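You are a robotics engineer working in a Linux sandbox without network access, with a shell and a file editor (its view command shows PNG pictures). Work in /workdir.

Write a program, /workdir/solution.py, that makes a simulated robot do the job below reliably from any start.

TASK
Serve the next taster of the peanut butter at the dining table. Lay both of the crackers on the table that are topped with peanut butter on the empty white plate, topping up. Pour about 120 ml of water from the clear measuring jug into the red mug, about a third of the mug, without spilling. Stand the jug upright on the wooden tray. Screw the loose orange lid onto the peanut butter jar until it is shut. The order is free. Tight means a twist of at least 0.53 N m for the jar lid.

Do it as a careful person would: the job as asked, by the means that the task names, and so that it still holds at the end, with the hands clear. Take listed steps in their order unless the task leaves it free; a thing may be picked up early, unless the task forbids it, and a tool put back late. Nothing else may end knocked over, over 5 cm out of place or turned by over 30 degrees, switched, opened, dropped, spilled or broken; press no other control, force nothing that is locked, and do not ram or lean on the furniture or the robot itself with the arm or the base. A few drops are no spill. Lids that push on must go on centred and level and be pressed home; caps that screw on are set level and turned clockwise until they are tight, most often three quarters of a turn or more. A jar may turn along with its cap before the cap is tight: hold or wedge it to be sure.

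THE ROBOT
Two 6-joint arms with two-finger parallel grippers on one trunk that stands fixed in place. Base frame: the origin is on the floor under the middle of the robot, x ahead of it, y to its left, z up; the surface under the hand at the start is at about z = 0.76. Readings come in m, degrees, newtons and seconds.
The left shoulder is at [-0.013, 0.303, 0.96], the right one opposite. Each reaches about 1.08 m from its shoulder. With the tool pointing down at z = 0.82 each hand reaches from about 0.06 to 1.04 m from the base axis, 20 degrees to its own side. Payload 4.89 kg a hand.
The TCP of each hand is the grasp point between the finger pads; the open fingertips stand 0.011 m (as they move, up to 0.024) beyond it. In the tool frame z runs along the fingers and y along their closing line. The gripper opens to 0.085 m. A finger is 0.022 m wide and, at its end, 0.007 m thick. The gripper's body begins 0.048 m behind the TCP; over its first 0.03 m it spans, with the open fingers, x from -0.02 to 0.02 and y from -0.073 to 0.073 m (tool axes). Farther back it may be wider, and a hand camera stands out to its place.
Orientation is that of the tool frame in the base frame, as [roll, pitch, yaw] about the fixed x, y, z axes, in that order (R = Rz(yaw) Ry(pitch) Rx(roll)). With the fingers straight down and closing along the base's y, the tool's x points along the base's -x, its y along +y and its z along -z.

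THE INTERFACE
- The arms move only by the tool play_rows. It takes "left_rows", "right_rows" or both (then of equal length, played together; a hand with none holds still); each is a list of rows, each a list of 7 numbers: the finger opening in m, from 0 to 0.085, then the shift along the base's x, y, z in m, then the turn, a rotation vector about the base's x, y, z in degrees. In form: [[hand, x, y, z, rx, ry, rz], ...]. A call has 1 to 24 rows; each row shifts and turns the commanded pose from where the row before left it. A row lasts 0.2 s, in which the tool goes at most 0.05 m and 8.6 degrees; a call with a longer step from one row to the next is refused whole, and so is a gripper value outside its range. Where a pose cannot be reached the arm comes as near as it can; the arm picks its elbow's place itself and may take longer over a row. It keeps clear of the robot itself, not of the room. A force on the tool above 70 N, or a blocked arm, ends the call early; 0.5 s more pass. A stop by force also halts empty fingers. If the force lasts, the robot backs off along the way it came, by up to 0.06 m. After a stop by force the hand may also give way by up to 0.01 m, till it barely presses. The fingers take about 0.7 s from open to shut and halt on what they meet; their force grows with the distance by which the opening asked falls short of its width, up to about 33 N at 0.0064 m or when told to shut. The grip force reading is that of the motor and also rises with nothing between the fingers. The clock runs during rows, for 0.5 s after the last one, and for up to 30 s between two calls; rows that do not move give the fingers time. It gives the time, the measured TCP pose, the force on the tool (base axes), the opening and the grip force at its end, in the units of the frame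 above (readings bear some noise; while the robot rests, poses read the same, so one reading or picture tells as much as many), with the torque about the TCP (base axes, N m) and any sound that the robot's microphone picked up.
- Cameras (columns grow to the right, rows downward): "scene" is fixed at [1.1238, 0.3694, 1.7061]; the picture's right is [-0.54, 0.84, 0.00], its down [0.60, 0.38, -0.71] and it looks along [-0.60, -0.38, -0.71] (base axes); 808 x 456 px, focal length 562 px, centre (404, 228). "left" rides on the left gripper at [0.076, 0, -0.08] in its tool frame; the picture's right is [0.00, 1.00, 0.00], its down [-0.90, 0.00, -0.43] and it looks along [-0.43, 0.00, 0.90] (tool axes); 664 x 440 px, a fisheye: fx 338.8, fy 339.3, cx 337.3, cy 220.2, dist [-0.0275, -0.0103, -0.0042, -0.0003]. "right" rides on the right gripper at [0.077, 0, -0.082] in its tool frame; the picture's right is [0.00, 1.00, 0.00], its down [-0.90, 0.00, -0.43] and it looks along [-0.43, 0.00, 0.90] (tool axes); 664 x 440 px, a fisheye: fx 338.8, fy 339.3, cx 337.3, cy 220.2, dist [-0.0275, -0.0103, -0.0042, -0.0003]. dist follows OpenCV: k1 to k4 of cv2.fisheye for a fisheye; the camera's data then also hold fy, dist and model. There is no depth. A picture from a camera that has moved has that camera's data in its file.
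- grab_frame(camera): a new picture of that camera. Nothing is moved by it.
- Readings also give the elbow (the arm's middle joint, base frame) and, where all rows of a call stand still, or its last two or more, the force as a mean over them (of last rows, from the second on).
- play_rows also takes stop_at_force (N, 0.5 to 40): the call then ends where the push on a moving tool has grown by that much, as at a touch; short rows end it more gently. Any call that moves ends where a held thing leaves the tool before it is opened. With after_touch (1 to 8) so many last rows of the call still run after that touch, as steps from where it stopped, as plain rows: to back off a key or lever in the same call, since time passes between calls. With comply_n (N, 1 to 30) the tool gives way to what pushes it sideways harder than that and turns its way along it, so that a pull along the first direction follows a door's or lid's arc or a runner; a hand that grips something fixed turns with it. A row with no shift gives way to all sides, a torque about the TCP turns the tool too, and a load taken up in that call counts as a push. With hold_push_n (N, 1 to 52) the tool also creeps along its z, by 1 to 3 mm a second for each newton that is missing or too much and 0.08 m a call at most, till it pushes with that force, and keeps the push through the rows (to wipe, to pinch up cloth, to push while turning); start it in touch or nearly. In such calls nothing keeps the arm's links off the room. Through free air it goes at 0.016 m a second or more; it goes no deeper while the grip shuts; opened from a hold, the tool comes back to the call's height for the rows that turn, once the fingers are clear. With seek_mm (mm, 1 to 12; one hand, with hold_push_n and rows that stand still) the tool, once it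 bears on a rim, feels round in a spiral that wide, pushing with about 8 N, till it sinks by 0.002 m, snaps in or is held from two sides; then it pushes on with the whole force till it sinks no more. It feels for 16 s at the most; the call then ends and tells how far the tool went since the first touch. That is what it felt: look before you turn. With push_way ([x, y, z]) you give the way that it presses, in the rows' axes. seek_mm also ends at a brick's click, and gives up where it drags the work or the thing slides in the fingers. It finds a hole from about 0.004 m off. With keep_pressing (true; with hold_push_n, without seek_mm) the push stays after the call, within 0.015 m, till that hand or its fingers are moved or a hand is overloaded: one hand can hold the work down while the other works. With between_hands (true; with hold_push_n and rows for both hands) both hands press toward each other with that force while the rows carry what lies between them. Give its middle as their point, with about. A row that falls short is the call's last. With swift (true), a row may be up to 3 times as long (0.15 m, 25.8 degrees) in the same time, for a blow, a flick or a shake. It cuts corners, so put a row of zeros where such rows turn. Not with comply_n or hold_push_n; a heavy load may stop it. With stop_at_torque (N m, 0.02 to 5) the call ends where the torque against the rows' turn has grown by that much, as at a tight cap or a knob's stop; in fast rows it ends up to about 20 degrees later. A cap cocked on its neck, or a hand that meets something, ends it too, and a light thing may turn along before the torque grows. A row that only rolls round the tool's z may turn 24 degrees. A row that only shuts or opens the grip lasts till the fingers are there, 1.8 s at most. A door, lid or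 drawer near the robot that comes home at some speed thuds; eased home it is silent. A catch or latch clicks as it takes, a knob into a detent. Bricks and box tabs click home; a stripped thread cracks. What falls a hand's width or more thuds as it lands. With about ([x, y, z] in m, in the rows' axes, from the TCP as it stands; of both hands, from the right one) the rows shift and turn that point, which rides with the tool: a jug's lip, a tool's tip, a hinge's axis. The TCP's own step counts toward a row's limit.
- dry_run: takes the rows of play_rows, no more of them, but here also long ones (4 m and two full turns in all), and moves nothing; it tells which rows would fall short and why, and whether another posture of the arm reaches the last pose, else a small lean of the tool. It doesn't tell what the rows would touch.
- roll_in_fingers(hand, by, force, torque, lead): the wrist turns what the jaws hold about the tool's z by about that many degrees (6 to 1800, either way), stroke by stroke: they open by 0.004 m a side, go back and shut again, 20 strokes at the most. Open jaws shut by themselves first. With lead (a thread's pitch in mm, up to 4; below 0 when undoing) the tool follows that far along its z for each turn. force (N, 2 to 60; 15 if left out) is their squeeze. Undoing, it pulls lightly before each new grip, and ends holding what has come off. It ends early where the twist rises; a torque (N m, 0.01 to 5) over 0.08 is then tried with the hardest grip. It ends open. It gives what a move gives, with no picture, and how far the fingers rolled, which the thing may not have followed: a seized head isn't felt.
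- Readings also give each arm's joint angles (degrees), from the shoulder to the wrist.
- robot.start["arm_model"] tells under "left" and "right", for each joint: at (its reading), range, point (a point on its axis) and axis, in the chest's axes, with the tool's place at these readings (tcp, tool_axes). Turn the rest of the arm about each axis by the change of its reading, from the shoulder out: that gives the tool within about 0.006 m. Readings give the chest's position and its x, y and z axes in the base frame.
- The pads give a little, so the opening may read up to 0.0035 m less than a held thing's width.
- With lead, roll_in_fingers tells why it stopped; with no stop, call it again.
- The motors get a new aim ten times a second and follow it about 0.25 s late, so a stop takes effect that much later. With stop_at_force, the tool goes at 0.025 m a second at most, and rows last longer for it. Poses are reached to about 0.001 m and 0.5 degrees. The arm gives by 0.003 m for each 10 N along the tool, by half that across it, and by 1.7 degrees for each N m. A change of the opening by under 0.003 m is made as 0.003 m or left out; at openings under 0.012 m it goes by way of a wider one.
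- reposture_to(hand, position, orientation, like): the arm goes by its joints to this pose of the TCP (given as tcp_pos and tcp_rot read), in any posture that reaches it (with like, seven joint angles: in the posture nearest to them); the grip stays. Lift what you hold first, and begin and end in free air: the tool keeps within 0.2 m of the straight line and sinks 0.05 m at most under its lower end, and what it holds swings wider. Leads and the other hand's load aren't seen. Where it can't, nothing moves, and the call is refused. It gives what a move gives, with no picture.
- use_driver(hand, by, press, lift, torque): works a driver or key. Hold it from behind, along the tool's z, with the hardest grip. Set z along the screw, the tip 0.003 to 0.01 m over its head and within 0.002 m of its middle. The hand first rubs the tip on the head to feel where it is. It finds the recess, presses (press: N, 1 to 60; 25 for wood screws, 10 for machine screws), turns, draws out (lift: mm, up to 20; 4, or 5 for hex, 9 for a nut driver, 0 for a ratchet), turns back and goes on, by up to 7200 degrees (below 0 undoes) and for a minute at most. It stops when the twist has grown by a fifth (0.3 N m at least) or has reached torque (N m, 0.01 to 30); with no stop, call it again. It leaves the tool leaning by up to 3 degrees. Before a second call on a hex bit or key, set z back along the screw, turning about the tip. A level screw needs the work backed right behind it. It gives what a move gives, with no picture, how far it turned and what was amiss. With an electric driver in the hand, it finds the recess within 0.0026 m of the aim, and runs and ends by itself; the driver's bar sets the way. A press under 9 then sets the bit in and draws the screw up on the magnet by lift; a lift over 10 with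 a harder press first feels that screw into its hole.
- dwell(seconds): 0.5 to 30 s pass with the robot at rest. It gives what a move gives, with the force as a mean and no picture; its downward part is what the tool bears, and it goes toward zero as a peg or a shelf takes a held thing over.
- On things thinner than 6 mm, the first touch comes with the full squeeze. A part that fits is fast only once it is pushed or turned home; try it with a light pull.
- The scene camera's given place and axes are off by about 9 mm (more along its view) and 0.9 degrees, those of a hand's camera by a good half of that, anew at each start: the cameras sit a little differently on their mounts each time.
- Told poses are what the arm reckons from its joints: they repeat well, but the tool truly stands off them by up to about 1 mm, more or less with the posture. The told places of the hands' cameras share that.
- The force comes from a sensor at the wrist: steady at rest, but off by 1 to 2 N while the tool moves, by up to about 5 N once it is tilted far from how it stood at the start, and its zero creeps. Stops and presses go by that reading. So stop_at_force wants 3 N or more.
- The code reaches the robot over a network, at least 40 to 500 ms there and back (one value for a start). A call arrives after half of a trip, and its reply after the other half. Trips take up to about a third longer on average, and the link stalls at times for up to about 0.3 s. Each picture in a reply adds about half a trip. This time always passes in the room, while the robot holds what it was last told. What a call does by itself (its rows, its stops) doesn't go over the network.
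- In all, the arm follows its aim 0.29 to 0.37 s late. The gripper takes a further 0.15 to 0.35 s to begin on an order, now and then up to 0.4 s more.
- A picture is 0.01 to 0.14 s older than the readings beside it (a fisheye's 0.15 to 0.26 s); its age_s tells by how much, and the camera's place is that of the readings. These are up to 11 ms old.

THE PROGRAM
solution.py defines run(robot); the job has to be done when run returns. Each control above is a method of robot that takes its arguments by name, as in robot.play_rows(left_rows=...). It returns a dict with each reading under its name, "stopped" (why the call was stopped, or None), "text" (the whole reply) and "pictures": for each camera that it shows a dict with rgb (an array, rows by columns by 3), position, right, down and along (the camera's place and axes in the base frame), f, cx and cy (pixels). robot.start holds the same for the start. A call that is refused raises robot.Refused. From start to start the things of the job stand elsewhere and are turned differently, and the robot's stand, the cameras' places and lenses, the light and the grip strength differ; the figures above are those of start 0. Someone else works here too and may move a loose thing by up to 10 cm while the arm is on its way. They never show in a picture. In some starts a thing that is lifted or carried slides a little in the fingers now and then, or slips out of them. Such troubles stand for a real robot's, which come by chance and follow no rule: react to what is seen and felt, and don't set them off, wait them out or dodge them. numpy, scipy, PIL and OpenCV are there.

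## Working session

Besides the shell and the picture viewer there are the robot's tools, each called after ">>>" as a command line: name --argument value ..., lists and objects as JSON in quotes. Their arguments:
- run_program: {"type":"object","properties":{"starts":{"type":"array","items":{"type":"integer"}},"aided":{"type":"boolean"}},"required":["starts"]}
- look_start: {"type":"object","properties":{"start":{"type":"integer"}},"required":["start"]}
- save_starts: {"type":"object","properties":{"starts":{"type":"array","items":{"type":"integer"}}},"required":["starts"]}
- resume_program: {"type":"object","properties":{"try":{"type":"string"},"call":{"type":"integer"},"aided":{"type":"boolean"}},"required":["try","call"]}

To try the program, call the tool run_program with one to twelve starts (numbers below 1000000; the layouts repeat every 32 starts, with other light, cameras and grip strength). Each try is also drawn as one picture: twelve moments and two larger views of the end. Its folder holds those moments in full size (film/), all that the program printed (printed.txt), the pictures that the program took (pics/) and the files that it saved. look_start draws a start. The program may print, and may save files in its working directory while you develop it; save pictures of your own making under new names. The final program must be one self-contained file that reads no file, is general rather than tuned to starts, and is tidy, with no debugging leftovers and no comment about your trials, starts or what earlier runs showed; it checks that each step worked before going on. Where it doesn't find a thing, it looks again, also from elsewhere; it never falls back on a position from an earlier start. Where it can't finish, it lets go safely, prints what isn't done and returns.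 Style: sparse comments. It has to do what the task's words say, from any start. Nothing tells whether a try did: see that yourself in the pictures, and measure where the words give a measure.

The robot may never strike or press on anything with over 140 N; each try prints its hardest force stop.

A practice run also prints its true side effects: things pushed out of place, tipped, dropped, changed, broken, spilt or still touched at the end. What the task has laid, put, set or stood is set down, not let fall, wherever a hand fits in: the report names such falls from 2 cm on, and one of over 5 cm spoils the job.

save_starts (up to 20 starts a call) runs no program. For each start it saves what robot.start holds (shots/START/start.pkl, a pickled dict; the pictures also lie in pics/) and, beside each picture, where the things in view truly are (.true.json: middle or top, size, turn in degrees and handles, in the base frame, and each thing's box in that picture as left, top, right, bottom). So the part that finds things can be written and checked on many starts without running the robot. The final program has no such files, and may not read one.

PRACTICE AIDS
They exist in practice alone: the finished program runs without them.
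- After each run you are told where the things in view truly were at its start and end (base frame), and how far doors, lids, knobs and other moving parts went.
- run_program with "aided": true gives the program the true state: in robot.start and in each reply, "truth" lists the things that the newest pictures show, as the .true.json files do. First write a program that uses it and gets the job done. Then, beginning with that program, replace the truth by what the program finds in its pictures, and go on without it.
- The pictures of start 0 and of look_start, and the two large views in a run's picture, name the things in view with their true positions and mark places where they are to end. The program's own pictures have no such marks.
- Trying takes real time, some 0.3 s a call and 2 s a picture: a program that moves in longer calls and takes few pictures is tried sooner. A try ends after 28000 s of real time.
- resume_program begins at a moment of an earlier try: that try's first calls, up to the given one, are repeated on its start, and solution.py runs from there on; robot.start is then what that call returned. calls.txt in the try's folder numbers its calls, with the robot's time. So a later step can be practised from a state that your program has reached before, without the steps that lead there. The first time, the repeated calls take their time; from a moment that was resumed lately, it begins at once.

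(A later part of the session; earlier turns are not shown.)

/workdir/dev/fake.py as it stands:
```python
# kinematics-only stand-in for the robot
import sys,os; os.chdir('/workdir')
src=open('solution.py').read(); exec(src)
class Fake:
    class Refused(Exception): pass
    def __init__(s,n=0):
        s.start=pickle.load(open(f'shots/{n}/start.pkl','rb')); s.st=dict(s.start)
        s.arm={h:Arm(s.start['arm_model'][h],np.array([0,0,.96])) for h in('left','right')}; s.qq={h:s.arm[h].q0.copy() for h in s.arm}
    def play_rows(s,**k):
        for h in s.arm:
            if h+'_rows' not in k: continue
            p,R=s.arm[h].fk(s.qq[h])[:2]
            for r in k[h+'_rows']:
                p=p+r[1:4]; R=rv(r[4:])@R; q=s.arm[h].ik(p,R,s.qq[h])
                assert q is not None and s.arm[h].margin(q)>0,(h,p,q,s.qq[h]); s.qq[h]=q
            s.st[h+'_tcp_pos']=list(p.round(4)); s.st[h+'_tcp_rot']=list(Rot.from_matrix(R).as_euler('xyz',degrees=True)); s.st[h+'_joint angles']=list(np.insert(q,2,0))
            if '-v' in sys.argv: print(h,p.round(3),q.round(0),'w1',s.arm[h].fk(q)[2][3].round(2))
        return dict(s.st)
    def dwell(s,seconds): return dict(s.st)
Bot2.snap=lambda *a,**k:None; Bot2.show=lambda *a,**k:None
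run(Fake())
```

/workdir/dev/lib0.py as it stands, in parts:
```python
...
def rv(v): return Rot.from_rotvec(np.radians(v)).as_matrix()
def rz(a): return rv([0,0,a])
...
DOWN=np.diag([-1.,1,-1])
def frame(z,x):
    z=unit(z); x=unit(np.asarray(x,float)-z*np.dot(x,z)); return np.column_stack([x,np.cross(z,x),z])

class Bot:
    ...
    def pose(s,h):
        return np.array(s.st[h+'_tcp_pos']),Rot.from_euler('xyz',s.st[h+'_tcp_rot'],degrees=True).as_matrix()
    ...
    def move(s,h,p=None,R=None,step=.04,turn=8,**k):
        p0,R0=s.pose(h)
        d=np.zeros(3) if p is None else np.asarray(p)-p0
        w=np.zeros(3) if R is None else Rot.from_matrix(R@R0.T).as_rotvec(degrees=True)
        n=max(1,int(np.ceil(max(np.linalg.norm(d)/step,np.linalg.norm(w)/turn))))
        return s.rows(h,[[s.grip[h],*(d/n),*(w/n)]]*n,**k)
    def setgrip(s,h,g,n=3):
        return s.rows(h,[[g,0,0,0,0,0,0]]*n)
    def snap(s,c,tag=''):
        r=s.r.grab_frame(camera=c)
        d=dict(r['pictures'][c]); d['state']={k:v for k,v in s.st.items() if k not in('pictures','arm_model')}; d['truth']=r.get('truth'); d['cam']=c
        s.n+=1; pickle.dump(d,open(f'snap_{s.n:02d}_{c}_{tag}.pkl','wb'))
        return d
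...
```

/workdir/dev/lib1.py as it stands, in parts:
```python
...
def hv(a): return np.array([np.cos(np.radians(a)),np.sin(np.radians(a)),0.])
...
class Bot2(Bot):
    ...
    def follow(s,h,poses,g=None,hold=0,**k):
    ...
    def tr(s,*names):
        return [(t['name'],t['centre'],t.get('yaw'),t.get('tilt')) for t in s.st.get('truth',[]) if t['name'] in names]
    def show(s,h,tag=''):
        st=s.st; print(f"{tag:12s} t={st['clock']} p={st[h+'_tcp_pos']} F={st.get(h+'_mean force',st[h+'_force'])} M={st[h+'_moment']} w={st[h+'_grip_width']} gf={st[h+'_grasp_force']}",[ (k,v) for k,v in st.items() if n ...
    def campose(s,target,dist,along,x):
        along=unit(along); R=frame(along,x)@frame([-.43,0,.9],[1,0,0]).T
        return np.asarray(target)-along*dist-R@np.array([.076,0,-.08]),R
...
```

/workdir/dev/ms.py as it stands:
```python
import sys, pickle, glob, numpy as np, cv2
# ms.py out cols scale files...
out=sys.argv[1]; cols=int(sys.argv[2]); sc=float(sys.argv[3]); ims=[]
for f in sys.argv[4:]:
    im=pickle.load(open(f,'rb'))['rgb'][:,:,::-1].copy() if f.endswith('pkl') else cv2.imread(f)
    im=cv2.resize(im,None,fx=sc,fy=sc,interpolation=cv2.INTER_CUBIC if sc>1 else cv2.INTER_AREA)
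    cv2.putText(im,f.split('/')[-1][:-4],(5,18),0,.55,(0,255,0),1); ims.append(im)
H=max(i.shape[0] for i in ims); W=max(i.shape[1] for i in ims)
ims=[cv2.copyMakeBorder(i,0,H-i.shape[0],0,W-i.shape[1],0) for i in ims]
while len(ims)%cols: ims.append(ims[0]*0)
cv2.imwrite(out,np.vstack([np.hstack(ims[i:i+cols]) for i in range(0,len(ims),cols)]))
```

```bash
cd /workdir; cut -c1-130 runs/005_start0/printed.txt | head -32; python3 dev/ms.py out/a.png 3 .85 runs/005_start0/snap_0[23489]* runs/005_start0/snap_1[012]* runs/005_start0/film/08*
```

```text
empty0       t=2.7 p=[0.4748, 0.0016, 1.1458] F=[0.0, 0.03, 0.0] M=[0.04, -0.04, -0.01] w=0.0851 gf=0.0 []
empty0       t=5.3 p=[0.4748, 0.0016, 1.1458] F=[-0.03, 0.04, 0.03] M=[0.02, 0.05, 0.0] w=0.0851 gf=0.0 []
empty0       t=7.9 p=[0.4748, 0.0016, 1.1458] F=[-0.03, 0.06, 0.04] M=[0.03, -0.02, 0.01] w=0.0851 gf=0.2 []
empty1       t=14.9 p=[0.4378, -0.0638, 0.985] F=[0.23, 0.33, 0.59] M=[-0.03, -0.05, 0.01] w=0.0703 gf=0.0 []
empty1       t=17.5 p=[0.4378, -0.0638, 0.985] F=[0.18, 0.39, 0.61] M=[-0.05, -0.01, 0.0] w=0.0703 gf=0.0 []
empty1       t=20.1 p=[0.4378, -0.0638, 0.985] F=[0.23, 0.4, 0.62] M=[-0.11, 0.03, 0.0] w=0.0703 gf=0.0 []
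at           t=25.1 p=[0.4384, -0.0639, 0.8847] F=[0.12, 0.14, 0.74] M=[-0.05, 0.03, 0.01] w=0.0703 gf=0.2 []
grip         t=29.0 p=[0.4385, -0.0641, 0.8851] F=[-1.76, -1.07, 2.38] M=[-0.09, 0.06, -0.05] w=0.0488 gf=32.1 []
[('measuring jug', [0.405, -0.117, 0.833], 58.0, 0)]
lifted       t=34.6 p=[0.4394, -0.0639, 0.9148] F=[-0.17, 0.12, -5.58] M=[0.33, -0.2, -0.01] w=0.0488 gf=32.5 []
lifted       t=37.3 p=[0.4394, -0.0639, 0.9148] F=[-0.11, 0.14, -5.6] M=[0.3, -0.24, -0.01] w=0.0488 gf=32.2 []
lifted       t=39.9 p=[0.4394, -0.0639, 0.9148] F=[-0.15, 0.15, -5.61] M=[0.34, -0.23, -0.01] w=0.0488 gf=32.2 []
[('measuring jug', [0.406, -0.117, 0.862], 58.0, 0)]
pre          t=54.0 p=[0.2403, -0.1014, 0.915] F=[-0.21, 0.08, -5.57] M=[-0.36, 0.02, -0.01] w=0.0485 gf=31.5 []
pre          t=56.6 p=[0.2404, -0.1014, 0.915] F=[-0.23, 0.07, -5.54] M=[-0.41, 0.02, 0.0] w=0.0485 gf=31.4 []
[('measuring jug', [0.248, -0.042, 0.858], -98.0, 3)]
42           t=72.1 p=[0.2498, -0.0203, 0.9739] F=[0.73, -0.95, -5.0] M=[0.11, 0.13, -0.1] w=0.0485 gf=32.0 []
42           t=74.7 p=[0.2498, -0.0203, 0.9739] F=[0.71, -0.94, -5.03] M=[0.04, 0.08, -0.05] w=0.0485 gf=31.2 []
42           t=77.3 p=[0.2498, -0.0203, 0.9739] F=[0.79, -0.92, -5.01] M=[0.05, 0.14, -0.1] w=0.0485 gf=31.2 []
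[('measuring jug', [0.25, -0.013, 0.892], -98.0, 44)]
46           t=82.0 p=[0.252, -0.0085, 0.977] F=[1.0, -1.15, -4.88] M=[0.15, 0.12, -0.12] w=0.0485 gf=31.0 []
46           t=83.7 p=[0.252, -0.0085, 0.977] F=[0.96, -1.14, -4.86] M=[0.15, 0.19, -0.19] w=0.0485 gf=31.3 []
46           t=85.3 p=[0.252, -0.0085, 0.977] F=[1.01, -1.11, -4.82] M=[0.11, 0.16, -0.15] w=0.0485 gf=31.2 []
48           t=88.2 p=[0.2533, -0.003, 0.979] F=[0.97, -0.87, -4.9] M=[0.16, 0.14, -0.14] w=0.0485 gf=31.5 []
48           t=89.8 p=[0.2533, -0.003, 0.979] F=[0.94, -0.88, -4.86] M=[0.13, 0.16, -0.16] w=0.0485 gf=31.1 []
48           t=91.5 p=[0.2533, -0.003, 0.979] F=[0.97, -0.86, -4.84] M=[0.18, 0.16, -0.16] w=0.0485 gf=31.2 []
50           t=94.4 p=[0.2524, 0.001, 0.9835] F=[1.21, -1.1, -4.77] M=[0.18, 0.19, -0.2] w=0.0485 gf=31.1 []
50           t=96.0 p=[0.2524, 0.001, 0.9835] F=[1.21, -1.1, -4.76] M=[0.14, 0.17, -0.17] w=0.0485 gf=31.0 []
50           t=97.7 p=[0.2524, 0.001, 0.9835] F=[1.22, -1.13, -4.7] M=[0.18, 0.19, -0.2] w=0.0485 gf=31.7 []
52           t=100.6 p=[0.2547, 0.0047, 0.9872] F=[0.9, -0.92, -4.92] M=[0.14, 0.15, -0.17] w=0.0485 gf=30.7 []
52           t=102.2 p=[0.2547, 0.0047, 0.9872] F=[0.89, -0.96, -4.96] M=[0.14, 0.14, -0.15] w=0.0485 gf=31.0 []
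52           t=103.8 p=[0.2547, 0.0047, 0.9872] F=[0.89, -0.9, -4.94] M=[0.19, 0.14, -0.16] w=0.0485 gf=31.0 []
```

View /workdir/out/a.png

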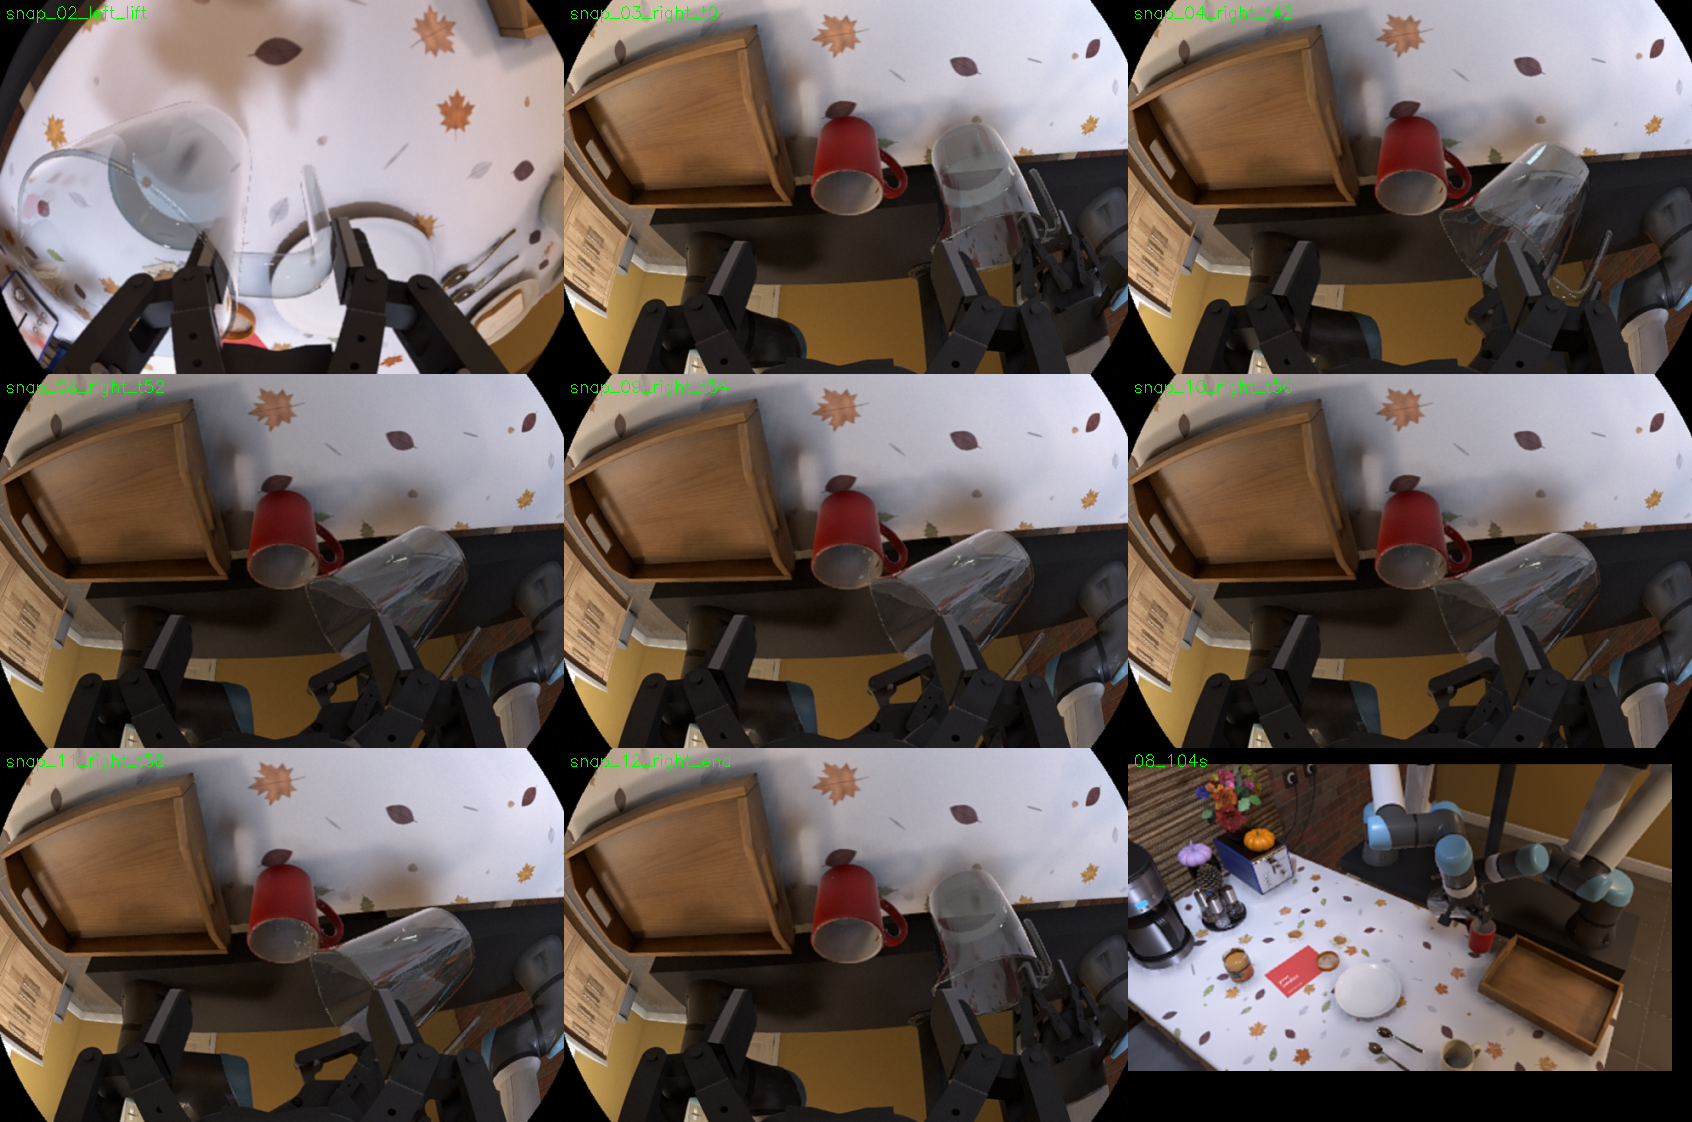

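```bash
cd /workdir; cat > dev/e4.py <<'EOF'
def run(robot):
    b=Bot2(robot); L='left'; out=[]
    def rel(tag):
        p,R=b.pose(L); t=b.tr('measuring jug')[0]; st=b.st
        print(f"{tag:8s} t={st['clock']} rel={(R.T@(t[1]-p)*1000).round(0)} yaw={t[2]} tilt={t[3]} F={st.get('left_mean force')} w={st['left_grip_width']} gf={st['left_grasp_force']}")
    def weigh(tag,sec=1.5):
        b.st=robot.dwell(seconds=sec); rel(tag)
    hd=58; ax=np.array([.404,-.119,.76])-.0135*hv(hd); mug=np.array([.263,.11,.76])-.019*hv(-115)
    b.move('right',[.6,-.4,1.1])
    G=ax+.0775*hv(hd)+.122*Z
    R=frame(-Z-np.tan(np.radians(3.5))*hv(hd),hv(hd+90))
    b.move(L,G+.1*Z,R,g=.07)
    b.move(L,G,step=.02,hold=2); weigh('at')
    b.setgrip(L,.05,3); b.setgrip(L,.0,4); rel('grip')
    b.move(L,G+.03*Z,step=.006); weigh('lifted')
    Rj=rz(hd+180); lip=ax+Rj@[.073,0,.145]
    Rtj=Rj.T@R; off=Rj.T@(G-lip)
    def tool(lipw,az,th):
        J=rz(az)@rv([0,th,0]); return lipw+J@off,J@Rtj
    az=82
    def at(th):
        k=np.clip(th/48,0,1)
        return tool(mug-hv(az)*(.015+.065*(1-k))+Z*(.175-.055*k),az,th)
    p,Rr=at(0)
    b.move(L,[*((G[:2]+p[:2])/2+[.03,-.05]),p[2]],step=.015); rel('carry'); b.move(L,p,Rr,step=.015,turn=5); rel('carry')
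    def multi(tag,n=6):
        for i in range(n):
            b.follow(L,[(p+.01*Z,Rr),(p,Rr)],hold=8); rel(tag)
    multi('pre')
    def tilt(a,c,rate):
        n=int(np.ceil(abs(c-a)/rate)); b.follow(L,[at(a+(c-a)*i/n) for i in range(1,n+1)])
    def views(tag):
        for k,(a,d,pitch) in enumerate(((172,.22,20),(172,.25,33))):
            pc,Rc=b.campose(mug+.06*Z,d,hv(a)*np.sin(np.radians(pitch))-Z*np.cos(np.radians(pitch)),-hv(a)) 
            if k==0: b.move('right',[.55,-.05,1.08],Rc)
            b.move('right',pc,Rc); b.snap('right',tag)
        b.snap(L,tag)
        b.move('right',[.55,-.05,1.08])
    views('dry')
    tilt(0,42,3); weigh('42')
    th=42
    for t in(50,52,54,55):
        tilt(th,t,1); th=t
        for i in range(3): weigh(str(t),1)
    tilt(th,42,2); weigh('42'); tilt(42,0,3); multi('mid'); views('mid')
    tilt(0,50,3); th=50
    for t in(54,55,56,57,58):
        tilt(th,t,1); th=t
        for i in range(3): weigh(str(t),1)
    tilt(th,42,2); weigh('42'); tilt(42,0,3); multi('post'); views('post')
EOF
cat dev/lib0.py dev/kin.py dev/lib1.py dev/e4.py > solution.py; sed -i 's/^Bot2.snap=/Bot2.tr=lambda *a:[(0,np.zeros(3),0,0)]; Bot2.snap=/' dev/fake.py; python3 dev/fake.py -v | grep '^right'
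```

```text
right [ 0.6 -0.4  1.1] [-12.   5.  92.  96.  90. -12.] w1 [ 0.48 -0.5   1.34]
right [ 0.55 -0.05  1.08] [  26.   13.   86.  104.   93. -146.] w1 [ 0.49 -0.2   1.31]
right [0.278 0.126 0.94 ] [  57.   17.  102.  121.   95. -115.] w1 [ 0.31 -0.02  1.18]
right [0.321 0.12  0.96 ] [  49.   19.   95.  109.   84. -123.] w1 [ 0.38 -0.04  1.21]
right [ 0.55 -0.05  1.08] [  23.   18.   77.   88.   86. -149.] w1 [ 0.54 -0.21  1.33]
right [ 0.55 -0.05  1.08] [  26.   13.   86.  104.   93. -146.] w1 [ 0.49 -0.2   1.31]
right [0.278 0.126 0.94 ] [  57.   17.  102.  121.   95. -115.] w1 [ 0.31 -0.02  1.18]
right [0.321 0.12  0.96 ] [  49.   19.   95.  109.   84. -123.] w1 [ 0.38 -0.04  1.21]
right [ 0.55 -0.05  1.08] [  23.   18.   77.   88.   86. -149.] w1 [ 0.54 -0.21  1.33]
right [ 0.55 -0.05  1.08] [  26.   13.   86.  104.   93. -146.] w1 [ 0.49 -0.2   1.31]
right [0.278 0.126 0.94 ] [  57.   17.  102.  121.   95. -115.] w1 [ 0.31 -0.02  1.18]
right [0.321 0.12  0.96 ] [  49.   19.   95.  109.   84. -124.] w1 [ 0.38 -0.04  1.21]
right [ 0.55 -0.05  1.08] [  23.   18.   77.   88.   86. -149.] w1 [ 0.54 -0.21  1.33]
```

>>> run_program --starts '[0]' --aided true

```text
start 0: the program ran to its end; ended at 189 s after 104 calls; force stops 0; side effects: water jug is still touched; picture: runs/006_start0/film.png
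truly, at the start (base frame, m): topped cracker middle [0.564, -0.432, 0.762], turned -31.0 degrees; snack plate middle [0.62, -0.08, 0.77], turned -180.0 degrees; topped cracker middle [0.503, -0.284, 0.762], turned 75.0 degrees; measuring jug middle [0.404, -0.119, 0.832], turned 58.0 degrees; mug middle [0.263, 0.11, 0.807], turned -115.0 degrees; wooden tray middle [0.335, 0.376, 0.791], turned -95.0 degrees; peanut butter jar middle [0.778, -0.453, 0.808], turned 126.0 degrees; mini pumpkin middle [0.39, -0.728, 0.957], turned -160.0 degrees; pine cone middle [0.629, -0.709, 0.943], turned -160.0 degrees; silk flower bunch middle [0.374, -0.855, 1.049], turned 180.0 degrees; pepper shaker cap middle [0.603, -0.682, 0.864], turned -180.0 degrees; frozen button middle [0.443, -0.674, 0.837], slid to -0.0 (shut 0.0, open 0.002); painted pumpkin middle [0.592, -0.818, 0.983], turned 180.0 degrees; reheat button middle [0.443, -0.674, 0.813], slid to -0.0 (shut 0.0, open 0.002); salt shaker cap middle [0.663, -0.682, 0.864], turned -180.0 degrees; brew button middle [0.82, -0.662, 1.02], slid to -0.0 (shut 0.0, open 0.002)
truly, at the end (base frame, m): topped cracker middle [0.564, -0.432, 0.762], turned -31.0 degrees; snack plate middle [0.62, -0.08, 0.77], turned -180.0 degrees; topped cracker middle [0.503, -0.284, 0.762], turned 75.0 degrees; measuring jug middle [0.248, -0.038, 0.857], turned -97.0 degrees; mug middle [0.263, 0.11, 0.807], turned -115.0 degrees; wooden tray middle [0.335, 0.376, 0.791], turned -95.0 degrees; peanut butter jar middle [0.778, -0.453, 0.808], turned 126.0 degrees; peanut butter dollop middle [0.502, -0.285, 0.768]; teaspoon middle [0.705, 0.085, 0.767], turned -85.0 degrees; jar lid middle [0.599, -0.256, 0.77], turned -180.0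 degrees; teaspoon middle [0.762, 0.09, 0.767], turned -92.0 degrees; mug middle [0.685, 0.255, 0.807], turned 150.0 degrees; tasting card middle [0.67, -0.318, 0.76], its own corners [[0.766, -0.271, 0.76], [0.597, -0.24, 0.76], [0.574, -0.364, 0.76], [0.743, -0.395, 0.76]], 100% lying open
truly, parts that move: frozen button slides from 0 (shut) to 2 (open) mm: -0 at the start, -0 to -0 on the way, -0 at the end; reheat button slides from 0 (shut) to 2 (open) mm: -0 at the start, -0 to -0 on the way, -0 at the end; brew button slides from 0 (shut) to 2 (open) mm: -0 at the start, -0 to -0 on the way, -0 at the end
 as far as the arm can row 1 (row 1: the arm would meet the other arm; short by 0.034 m and 3.0 degrees)
54       t=128.9 rel=[ -1. -59.  59.] yaw=-95.0 tilt=56 F=[1.06, -0.97, -4.51] w=0.0485 gf=32.3
54       t=130.5 rel=[ -1. -59.  59.] yaw=-95.0 tilt=56 F=[1.13, -0.98, -4.59] w=0.0485 gf=32.1
54       t=132.2 rel=[ -1. -59.  59.] yaw=-95.0 tilt=56 F=[1.19, -0.97, -4.59] w=0.0485 gf=32.2
55       t=134.7 rel=[  0. -59.  59.] yaw=-95.0 tilt=56 F=[1.39, -0.88, -4.39] w=0.0485 gf=32.0
55       t=136.3 rel=[  0. -59.  59.] yaw=-95.0 tilt=56 F=[1.38, -0.91, -4.33] w=0.0485 gf=32.2
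55       t=138.0 rel=[  0. -59.  59.] yaw=-95.0 tilt=56 F=[1.38, -0.94, -4.35] w=0.0485 gf=31.8
56       t=140.6 rel=[ -1. -59.  59.] yaw=-95.0 tilt=57 F=[0.96, -0.59, -4.21] w=0.0485 gf=31.7
56       t=142.2 rel=[ -1. -59.  59.] yaw=-95.0 tilt=57 F=[0.98, -0.6, -4.12] w=0.0485 gf=32.0
56       t=143.9 rel=[ -1. -59.  59.] yaw=-95.0 tilt=57 F=[1.01, -0.52, -4.12] w=0.0485 gf=31.4
57       t=146.4 rel=[ -1. -59.  59.] yaw=-95.0 tilt=58 F=[1.21, -0.95, -4.4] w=0.0485 gf=32.4
57       t=148.1 rel=[ -1. -59.  59.] yaw=-95.0 tilt=58 F=[1.18, -0.93, -4.37] w=0.0485 gf=32.2
57       t=149.7 rel=[ -1. -59.  59.] yaw=-95.0 tilt=58 F=[1.16, -0.93, -4.43] w=0.0485 gf=32.3
58       t=152.3 rel=[ -1. -59.  59.] yaw=-96.0 tilt=59 F=[1.08, -0.79, -3.91] w=0.0485 gf=32.1
58       t=153.9 rel=[ -1. -59.  59.] yaw=-96.0 tilt=59 F=[1.09, -0.73, -3.85] w=0.0485 gf=31.8
58       t=155.5 rel=[ -1. -59.  59.] yaw=-96.0 tilt=59 F=[1.12, -0.78, -3.78] w=0.0485 gf=31.8
42       t=160.0 rel=[ -0. -60.  59.] yaw=-96.0 tilt=43 F=[0.68, -0.37, -3.67] w=0.0485 gf=31.4
post     t=166.2 rel=[ -0. -60.  59.] yaw=-96.0 tilt=1 F=[-0.2, 0.09, -3.94] w=0.0485 gf=32.2
post     t=169.0 rel=[ -1. -59.  59.] yaw=-96.0 tilt=1 F=[-0.14, 0.22, -3.91] w=0.0485 gf=31.9
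post     t=171.9 rel=[ -0. -59.  59.] yaw=-97.0 tilt=1 F=[-0.09, -0.04, -3.86] w=0.0485 gf=32.1
post     t=174.6 rel=[ -1. -59.  59.] yaw=-97.0 tilt=1 F=[-0.4, -0.17, -3.84] w=0.0485 gf=32.2
post     t=177.3 rel=[ -1. -60.  59.] yaw=-97.0 tilt=1 F=[-0.5, -0.03, -3.94] w=0.0485 gf=31.6
post     t=180.1 rel=[ -1. -60.  59.] yaw=-97.0 tilt=1 F=[-0.56, 0.02, -3.8] w=0.0485 gf=32.1
REACH right hand out of reach, approached as far as the arm can row 5 (row 5: the arm would meet the other arm; short by 0.024 m and 0.0 degrees)
REACH right hand out of reach, approached as far as the arm can row 1 (row 1: the arm would meet the other arm; short by 0.035 m and 3.0 degrees)
```

```bash
cd /workdir; cut -c1-110 runs/006_start0/printed.txt | head -38; python3 dev/ms.py out/a.png 3 .85 runs/006_start0/snap_0*
```

```text
at       t=8.8 rel=[  1. -61.  53.] yaw=58.0 tilt=0 F=[0.08, 0.08, 0.5] w=0.0703 gf=0.1
grip     t=12.5 rel=[  1. -60.  53.] yaw=58.0 tilt=0 F=[-0.81, -0.64, 0.71] w=0.0488 gf=32.3
lifted   t=16.5 rel=[  1. -61.  53.] yaw=58.0 tilt=1 F=[0.1, 0.04, -5.28] w=0.0488 gf=32.6
carry    t=18.6 rel=[  0. -60.  54.] yaw=58.0 tilt=1 F=None w=0.0488 gf=32.4
carry    t=26.7 rel=[ -1. -59.  53.] yaw=-98.0 tilt=2 F=None w=0.0488 gf=32.4
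pre      t=29.4 rel=[ -1. -60.  53.] yaw=-98.0 tilt=1 F=[-0.18, 0.33, -5.14] w=0.0488 gf=32.4
pre      t=32.2 rel=[ -1. -59.  53.] yaw=-99.0 tilt=2 F=[-0.2, 0.39, -5.35] w=0.0488 gf=32.3
pre      t=34.9 rel=[ -2. -60.  53.] yaw=-98.0 tilt=2 F=[-0.28, 0.4, -5.05] w=0.0488 gf=32.1
pre      t=37.6 rel=[ -1. -60.  53.] yaw=-98.0 tilt=2 F=[-0.1, 0.35, -5.1] w=0.0488 gf=32.2
pre      t=40.4 rel=[ -1. -60.  53.] yaw=-98.0 tilt=2 F=[-0.42, 0.28, -5.15] w=0.0488 gf=32.7
pre      t=43.1 rel=[ -0. -59.  59.] yaw=-97.0 tilt=1 F=[-0.15, 0.28, -5.23] w=0.0485 gf=31.9
REACH right hand out of reach, approached as far as the arm can row 5 (row 5: the arm would meet the other arm
REACH right hand out of reach, approached as far as the arm can row 1 (row 1: the arm would meet the other arm
42       t=63.0 rel=[ -1. -59.  59.] yaw=-96.0 tilt=43 F=[0.72, -0.99, -4.93] w=0.0485 gf=32.7
50       t=67.0 rel=[ -1. -60.  59.] yaw=-95.0 tilt=51 F=[0.72, -1.01, -4.88] w=0.0485 gf=32.5
50       t=68.6 rel=[ -1. -60.  59.] yaw=-95.0 tilt=51 F=[0.69, -1.04, -4.84] w=0.0485 gf=32.6
50       t=70.2 rel=[ -1. -60.  59.] yaw=-95.0 tilt=51 F=[0.74, -1.0, -4.81] w=0.0485 gf=32.2
52       t=73.0 rel=[ -0. -59.  59.] yaw=-95.0 tilt=53 F=[1.0, -0.87, -4.95] w=0.0485 gf=32.2
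52       t=74.7 rel=[ -0. -59.  59.] yaw=-95.0 tilt=53 F=[0.98, -0.89, -4.95] w=0.0485 gf=32.7
52       t=76.3 rel=[ -0. -59.  59.] yaw=-95.0 tilt=53 F=[1.03, -0.87, -4.94] w=0.0485 gf=32.1
54       t=79.0 rel=[ -1. -59.  59.] yaw=-95.0 tilt=55 F=[0.55, -0.76, -4.75] w=0.0485 gf=32.0
54       t=80.6 rel=[ -1. -59.  59.] yaw=-95.0 tilt=55 F=[0.56, -0.77, -4.76] w=0.0485 gf=32.3
54       t=82.2 rel=[ -1. -59.  59.] yaw=-95.0 tilt=55 F=[0.6, -0.79, -4.76] w=0.0485 gf=32.4
55       t=84.8 rel=[ -0. -59.  59.] yaw=-96.0 tilt=56 F=[1.06, -1.0, -4.93] w=0.0485 gf=32.1
55       t=86.5 rel=[ -0. -59.  59.] yaw=-96.0 tilt=56 F=[1.03, -0.99, -4.84] w=0.0485 gf=32.2
55       t=88.1 rel=[ -0. -59.  59.] yaw=-96.0 tilt=56 F=[1.07, -1.0, -4.83] w=0.0485 gf=32.4
42       t=92.3 rel=[ -1. -59.  59.] yaw=-96.0 tilt=43 F=[0.8, -0.2, -4.27] w=0.0485 gf=32.5
mid      t=98.6 rel=[ -1. -59.  59.] yaw=-96.0 tilt=1 F=[-0.25, 0.18, -4.84] w=0.0485 gf=32.1
mid      t=101.4 rel=[ -1. -59.  59.] yaw=-97.0 tilt=1 F=[-0.37, -0.13, -4.77] w=0.0485 gf=31.9
mid      t=104.1 rel=[ -0. -60.  59.] yaw=-97.0 tilt=1 F=[-0.34, 0.18, -5.05] w=0.0485 gf=31.9
mid      t=106.8 rel=[ -1. -59.  59.] yaw=-96.0 tilt=1 F=[-0.4, 0.21, -4.77] w=0.0485 gf=32.3
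mid      t=109.6 rel=[ -1. -59.  59.] yaw=-97.0 tilt=1 F=[-0.4, 0.04, -4.77] w=0.0485 gf=31.8
mid      t=112.3 rel=[ -1. -59.  59.] yaw=-96.0 tilt=1 F=[-0.23, 0.0, -5.0] w=0.0485 gf=32.7
REACH right hand out of reach, approached as far as the arm can row 5 (row 5: the arm would meet the other arm
REACH right hand out of reach, approached as far as the arm can row 1 (row 1: the arm would meet the other arm
54       t=128.9 rel=[ -1. -59.  59.] yaw=-95.0 tilt=56 F=[1.06, -0.97, -4.51] w=0.0485 gf=32.3
54       t=130.5 rel=[ -1. -59.  59.] yaw=-95.0 tilt=56 F=[1.13, -0.98, -4.59] w=0.0485 gf=32.1
54       t=132.2 rel=[ -1. -59.  59.] yaw=-95.0 tilt=56 F=[1.19, -0.97, -4.59] w=0.0485 gf=32.2
```

View /workdir/out/a.png

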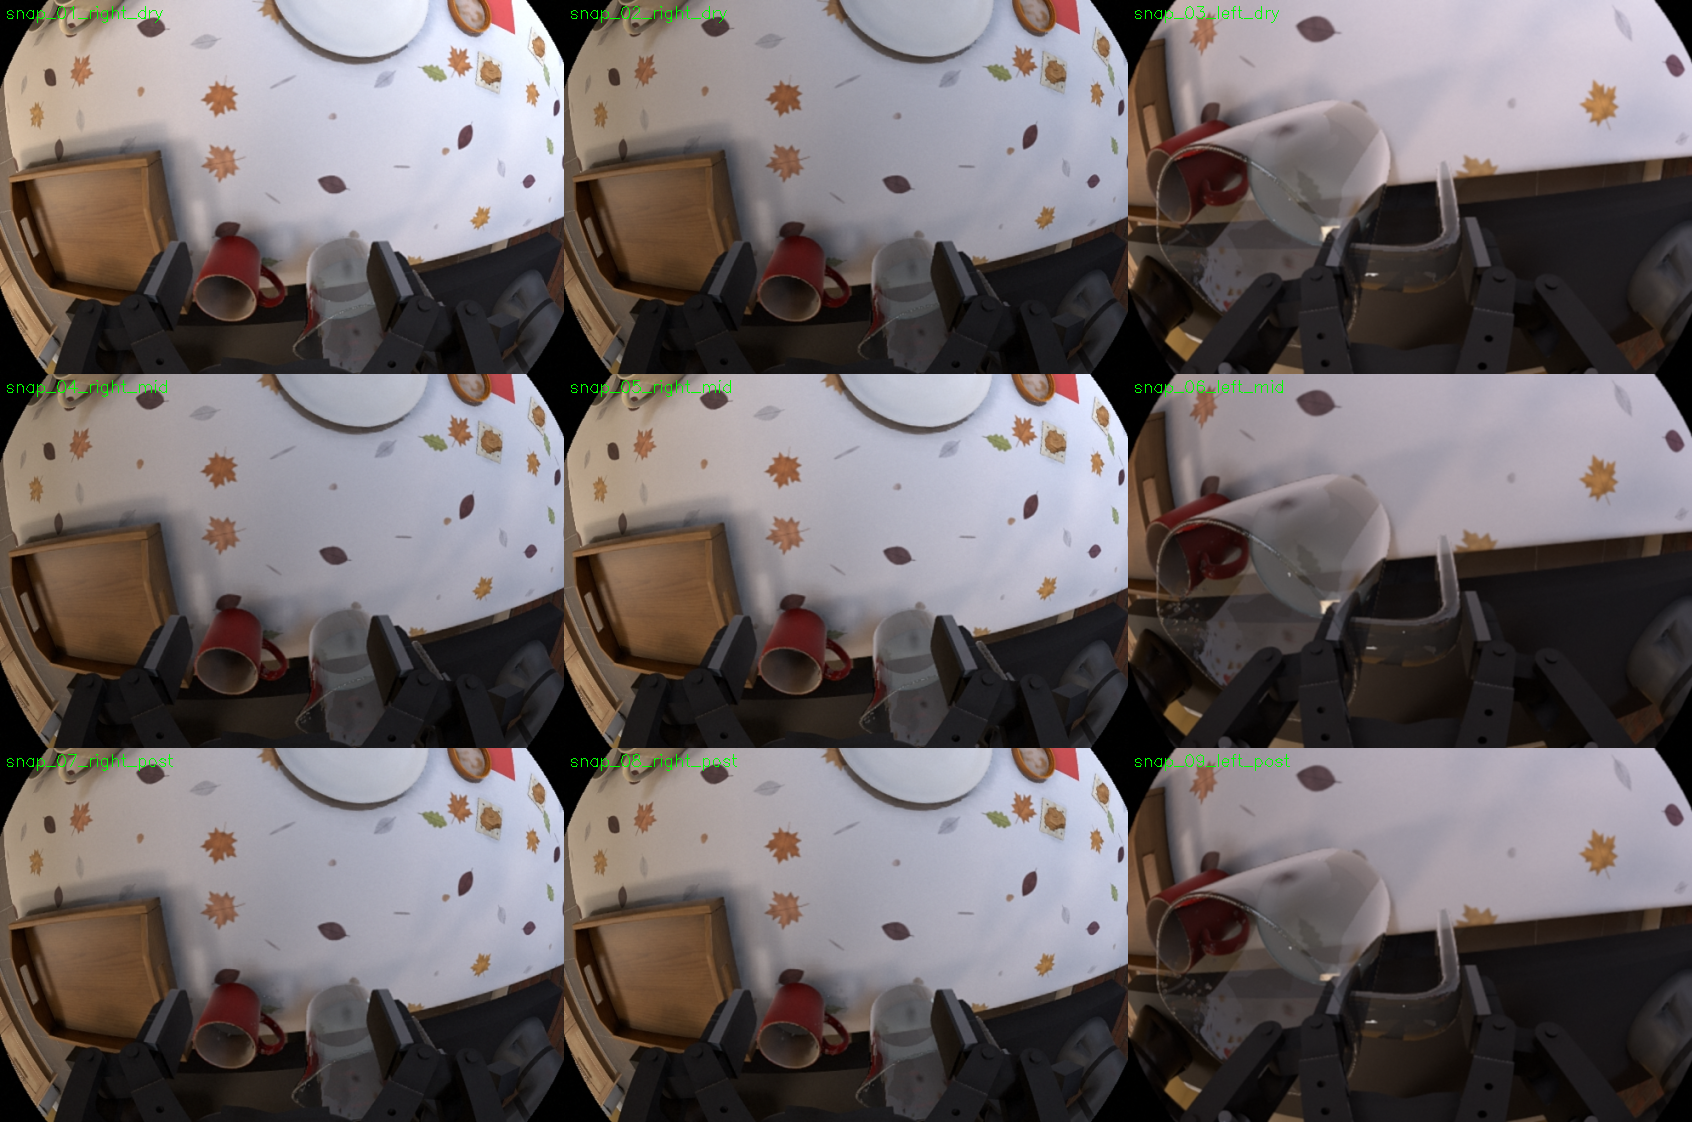

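```bash
cd /workdir
cat > dev/e5.py <<'EOF'
def run(robot):
    b=Bot2(robot); L='left'; b.grip[L]=0
    mug=np.array([.263,.11,.76])-.019*hv(-115)
    b.move('right',[.6,-.4,1.1])
    p,R=b.pose(L)
    b.move(L,p+[.05,0,.11],step=.015)
    b.move(L,[.335,.376-.078,p[2]+.11],step=.02)
    b.move(L,[.335,.376-.078,.92],step=.015,hold=3); b.show(L,'over')
    b.move(L,[.335,.376-.078,.87],step=.003,stop_at_force=5); b.show(L,'down'); print(b.tr('measuring jug'))
    b.st=robot.dwell(seconds=1); b.show(L,'rest')
    b.setgrip(L,.07,4); p,R=b.pose(L); b.move(L,p+.1*Z,step=.02); print(b.tr('measuring jug'))
    b.move(L,p+.15*Z,DOWN,g=.085); b.snap(L,'jug')
    for a,d,pitch in((0,.2,0),(0,.17,15),(0,.17,25),(90,.17,25),(-90,.17,25),(-90,.15,35)):
        al=hv(a)*np.sin(np.radians(pitch))-Z*np.cos(np.radians(pitch))
        pc,Rc=b.campose(mug+.095*Z,d,al,-hv(a)); print(pc)
        b.move(L,[*pc[:2],1.03],Rc); b.move(L,pc,Rc); b.snap(L,f'm{a}_{pitch}'); b.move(L,[*pc[:2],1.03])
EOF
cat dev/lib0.py dev/kin.py dev/lib1.py dev/e5.py > solution.py; tail -3 runs/006_start0/calls.txt
```

```text
102 187.4 s dwell
103 187.6 s grab_frame
104 189.3 s play_rows
```

>>> resume_program --try "006_start0" --call 104 --aided true

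```text
start 0: the program crashed; ended at 189 s after 0 calls; force stops 0; side effects: water jug is still touched; picture: runs/007_start0/film.png
truly, at the start (base frame, m): topped cracker middle [0.564, -0.432, 0.762], turned -31.0 degrees; snack plate middle [0.62, -0.08, 0.77], turned -180.0 degrees; topped cracker middle [0.503, -0.284, 0.762], turned 75.0 degrees; measuring jug middle [0.404, -0.119, 0.832], turned 58.0 degrees; mug middle [0.263, 0.11, 0.807], turned -115.0 degrees; wooden tray middle [0.335, 0.376, 0.791], turned -95.0 degrees; peanut butter jar middle [0.778, -0.453, 0.808], turned 126.0 degrees; mini pumpkin middle [0.39, -0.728, 0.957], turned -160.0 degrees; pine cone middle [0.629, -0.709, 0.943], turned -160.0 degrees; silk flower bunch middle [0.374, -0.855, 1.049], turned 180.0 degrees; pepper shaker cap middle [0.603, -0.682, 0.864], turned -180.0 degrees; frozen button middle [0.443, -0.674, 0.837], slid to -0.0 (shut 0.0, open 0.002); painted pumpkin middle [0.592, -0.818, 0.983], turned 180.0 degrees; reheat button middle [0.443, -0.674, 0.813], slid to -0.0 (shut 0.0, open 0.002); salt shaker cap middle [0.663, -0.682, 0.864], turned -180.0 degrees; brew button middle [0.82, -0.662, 1.02], slid to -0.0 (shut 0.0, open 0.002)
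truly, at the end (base frame, m): topped cracker middle [0.564, -0.432, 0.762], turned -31.0 degrees; snack plate middle [0.62, -0.08, 0.77], turned -180.0 degrees; topped cracker middle [0.503, -0.284, 0.762], turned 75.0 degrees; measuring jug middle [0.248, -0.038, 0.857], turned -97.0 degrees; mug middle [0.263, 0.11, 0.807], turned -115.0 degrees; wooden tray middle [0.335, 0.376, 0.791], turned -95.0 degrees; peanut butter jar middle [0.778, -0.453, 0.808], turned 126.0 degrees; peanut butter dollop middle [0.502, -0.285, 0.768]; teaspoon middle [0.705, 0.085, 0.767], turned -85.0 degrees; jar lid middle [0.599, -0.256, 0.77], turned -180.0 degrees; teaspoon middle [0.762, 0.09, 0.767], turned -92.0 degrees; mug middle [0.685, 0.255, 0.807], turned 150.0 degrees; tasting card middle [0.67, -0.318, 0.76], its own corners [[0.766, -0.271, 0.76], [0.597, -0.24, 0.76], [0.574, -0.364, 0.76], [0.743, -0.395, 0.76]], 100% lying open
truly, parts that move: frozen button slides from 0 (shut) to 2 (open) mm: -0 at the start, -0 to -0 on the way, -0 at the end; reheat button slides from 0 (shut) to 2 (open) mm: -0 at the start, -0 to -0 on the way, -0 at the end; brew button slides from 0 (shut) to 2 (open) mm: -0 at the start, -0 to -0 on the way, -0 at the end
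NO PATH right [ 0.6 -0.4  1.1]
Traceback (most recent call last):
  File "solution.py", line 137, in run
    b.move('right',[.6,-.4,1.1])
    ~~~~~~^^^^^^^^^^^^^^^^^^^^^^
  File "solution.py", line 114, in move
    print('NO PATH',h,p); raise RuntimeError('no path')
                          ^^^^^^^^^^^^^^^^^^^^^^^^^^^^^
RuntimeError: no path
```

>>> resume_program --try "006_start0" --call 104 --aided true

```text
start 0: the program crashed; ended at 197 s after 2 calls; force stops 0; side effects: water jug is still touched; picture: runs/008_start0/film.png
truly, at the start (base frame, m): topped cracker middle [0.564, -0.432, 0.762], turned -31.0 degrees; snack plate middle [0.62, -0.08, 0.77], turned -180.0 degrees; topped cracker middle [0.503, -0.284, 0.762], turned 75.0 degrees; measuring jug middle [0.404, -0.119, 0.832], turned 58.0 degrees; mug middle [0.263, 0.11, 0.807], turned -115.0 degrees; wooden tray middle [0.335, 0.376, 0.791], turned -95.0 degrees; peanut butter jar middle [0.778, -0.453, 0.808], turned 126.0 degrees; mini pumpkin middle [0.39, -0.728, 0.957], turned -160.0 degrees; pine cone middle [0.629, -0.709, 0.943], turned -160.0 degrees; silk flower bunch middle [0.374, -0.855, 1.049], turned 180.0 degrees; pepper shaker cap middle [0.603, -0.682, 0.864], turned -180.0 degrees; frozen button middle [0.443, -0.674, 0.837], slid to -0.0 (shut 0.0, open 0.002); painted pumpkin middle [0.592, -0.818, 0.983], turned 180.0 degrees; reheat button middle [0.443, -0.674, 0.813], slid to -0.0 (shut 0.0, open 0.002); salt shaker cap middle [0.663, -0.682, 0.864], turned -180.0 degrees; brew button middle [0.82, -0.662, 1.02], slid to -0.0 (shut 0.0, open 0.002)
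truly, at the end (base frame, m): topped cracker middle [0.564, -0.432, 0.762], turned -31.0 degrees; snack plate middle [0.62, -0.08, 0.77], turned -180.0 degrees; topped cracker middle [0.503, -0.284, 0.762], turned 75.0 degrees; measuring jug middle [0.298, -0.039, 0.966], turned -97.0 degrees; mug middle [0.263, 0.11, 0.807], turned -115.0 degrees; wooden tray middle [0.335, 0.376, 0.791], turned -95.0 degrees; peanut butter jar middle [0.778, -0.453, 0.808], turned 126.0 degrees; peanut butter dollop middle [0.565, -0.432, 0.769]; tasting card middle [0.67, -0.318, 0.76], its own corners [[0.766, -0.271, 0.76], [0.597, -0.24, 0.76], [0.574, -0.364, 0.76], [0.743, -0.395, 0.76]], 100% lying open; pine cone middle [0.629, -0.709, 0.943], turned -160.0 degrees; brew button middle [0.82, -0.662, 1.02], slid to -0.0 (shut 0.0, open 0.002); peanut butter dollop middle [0.502, -0.285, 0.768]; jar lid middle [0.599, -0.256, 0.77], turned -180.0 degrees; pepper shaker cap middle [0.603, -0.682, 0.864], turned -180.0 degrees; salt shaker cap middle [0.663, -0.682, 0.864], turned -180.0 degrees; pepper shaker middle [0.603, -0.682, 0.826], turned 180.0 degrees
truly, parts that move: frozen button slides from 0 (shut) to 2 (open) mm: -0 at the start, -0 to -0 on the way, -0 at the end; reheat button slides from 0 (shut) to 2 (open) mm: -0 at the start, -0 to -0 on the way, -0 at the end; brew button slides from 0 (shut) to 2 (open) mm: -0 at the start, -0 to -0 on the way, -0 at the end
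[  25.7   13.1   85.9  103.4   92.9 -146.6] (array([ 0.5498, -0.0493,  1.0801]), array([[ 0.9861, -0.1373,  0.0935],
       [-0.1368, -0.9905, -0.0112],
       [ 0.0941, -0.0017, -0.9956]])) True
NO PATH left [0.335  0.298  1.0224]
Traceback (most recent call last):
  File "solution.py", line 140, in run
    b.move(L,[.335,.376-.078,p[2]+.11],step=.02)
    ~~~~~~^^^^^^^^^^^^^^^^^^^^^^^^^^^^^^^^^^^^^^
  File "solution.py", line 114, in move
    print('NO PATH',h,p); raise RuntimeError('no path')
                          ^^^^^^^^^^^^^^^^^^^^^^^^^^^^^
RuntimeError: no path
```

```bash
cd /workdir; sed -i "s/b.move(L,\[.335,.376-.078,p\[2\]+.11\],step=.02)/b.move(L,[.335+.078,.376,p[2]+.11],rz(98)@R,step=.02,turn=5)/; s/\[.335,.376-.078,/[.335+.078,.376,/" dev/e5.py; cat dev/lib0.py dev/kin.py dev/lib1.py dev/e5.py > solution.py
```

```text
(no output)
```

>>> resume_program --try "006_start0" --call 104 --aided true

```text
start 0: the program ran to its end; ended at 256 s after 42 calls; force stops 0; side effects: none; picture: runs/009_start0/film.png
truly, at the start (base frame, m): topped cracker middle [0.564, -0.432, 0.762], turned -31.0 degrees; snack plate middle [0.62, -0.08, 0.77], turned -180.0 degrees; topped cracker middle [0.503, -0.284, 0.762], turned 75.0 degrees; measuring jug middle [0.404, -0.119, 0.832], turned 58.0 degrees; mug middle [0.263, 0.11, 0.807], turned -115.0 degrees; wooden tray middle [0.335, 0.376, 0.791], turned -95.0 degrees; peanut butter jar middle [0.778, -0.453, 0.808], turned 126.0 degrees; mini pumpkin middle [0.39, -0.728, 0.957], turned -160.0 degrees; pine cone middle [0.629, -0.709, 0.943], turned -160.0 degrees; silk flower bunch middle [0.374, -0.855, 1.049], turned 180.0 degrees; pepper shaker cap middle [0.603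, -0.682, 0.864], turned -180.0 degrees; frozen button middle [0.443, -0.674, 0.837], slid to -0.0 (shut 0.0, open 0.002); painted pumpkin middle [0.592, -0.818, 0.983], turned 180.0 degrees; reheat button middle [0.443, -0.674, 0.813], slid to -0.0 (shut 0.0, open 0.002); salt shaker cap middle [0.663, -0.682, 0.864], turned -180.0 degrees; brew button middle [0.82, -0.662, 1.02], slid to -0.0 (shut 0.0, open 0.002)
truly, at the end (base frame, m): topped cracker middle [0.564, -0.432, 0.762], turned -31.0 degrees; snack plate middle [0.62, -0.08, 0.77], turned -180.0 degrees; topped cracker middle [0.503, -0.284, 0.762], turned 75.0 degrees; measuring jug middle [0.351, 0.377, 0.841], turned 6.0 degrees; mug middle [0.263, 0.11, 0.807], turned -115.0 degrees; wooden tray middle [0.335, 0.376, 0.791], turned -95.0 degrees; peanut butter jar middle [0.778, -0.453, 0.808], turned 126.0 degrees; peanut butter dollop middle [0.565, -0.432, 0.769]; tasting card middle [0.67, -0.318, 0.76], its own corners [[0.766, -0.271, 0.76], [0.597, -0.24, 0.76], [0.574, -0.364, 0.76], [0.743, -0.395, 0.76]], 100% lying open; pine cone middle [0.629, -0.709, 0.943], turned -160.0 degrees; brew button middle [0.82, -0.662, 1.02], slid to -0.0 (shut 0.0, open 0.002); peanut butter dollop middle [0.502, -0.285, 0.768]; jar lid middle [0.599, -0.256, 0.77], turned -180.0 degrees; pepper shaker cap middle [0.603, -0.682, 0.864], turned -180.0 degrees; salt shaker cap middle [0.663, -0.682, 0.864], turned -180.0 degrees; pepper shaker middle [0.603, -0.682, 0.826], turned 180.0 degrees
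truly, parts that move: frozen button slides from 0 (shut) to 2 (open) mm: -0 at the start, -0 to -0 on the way, -0 at the end; reheat button slides from 0 (shut) to 2 (open) mm: -0 at the start, -0 to -0 on the way, -0 at the end; brew button slides from 0 (shut) to 2 (open) mm: -0 at the start, -0 to -0 on the way, -0 at the end
[  25.7   13.1   85.9  103.4   92.9 -146.6] (array([ 0.5498, -0.0493,  1.0801]), array([[ 0.9861, -0.1373,  0.0935],
       [-0.1368, -0.9905, -0.0112],
       [ 0.0941, -0.0017, -0.9956]])) True
over         t=206.4 p=[0.4126, 0.3757, 0.9199] F=[-0.2, -0.07, -4.12] M=[0.01, -0.38, -0.01] w=0.0477 gf=29.5 []
STOP stopped in row 8 (left hand): the force on the tool changed by as much as was asked; the c
down         t=208.6 p=[0.4128, 0.375, 0.9033] F=[-0.7, -0.2, -4.0] M=[0.01, -0.37, 0.0] w=0.0477 gf=29.6 []
[('measuring jug', [0.35, 0.377, 0.843], 6.0, 1)]
rest         t=210.2 p=[0.4129, 0.375, 0.9034] F=[-0.58, 0.05, -3.18] M=[-0.09, -0.41, -0.01] w=0.0477 gf=29.0 []
[('measuring jug', [0.351, 0.377, 0.841], 6.0, 0)]
[0.3051 0.1272 0.9501]
[0.2871 0.1272 0.9267]
[0.2744 0.1272 0.9284]
[0.271  0.1306 0.9284]
[0.271  0.1238 0.9284]
[0.271  0.1251 0.9115]
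```

```bash
cd /workdir; python3 dev/ms.py out/a.png 3 .85 runs/009_start0/snap_0[2-7]*
```

```text
(no output)
```

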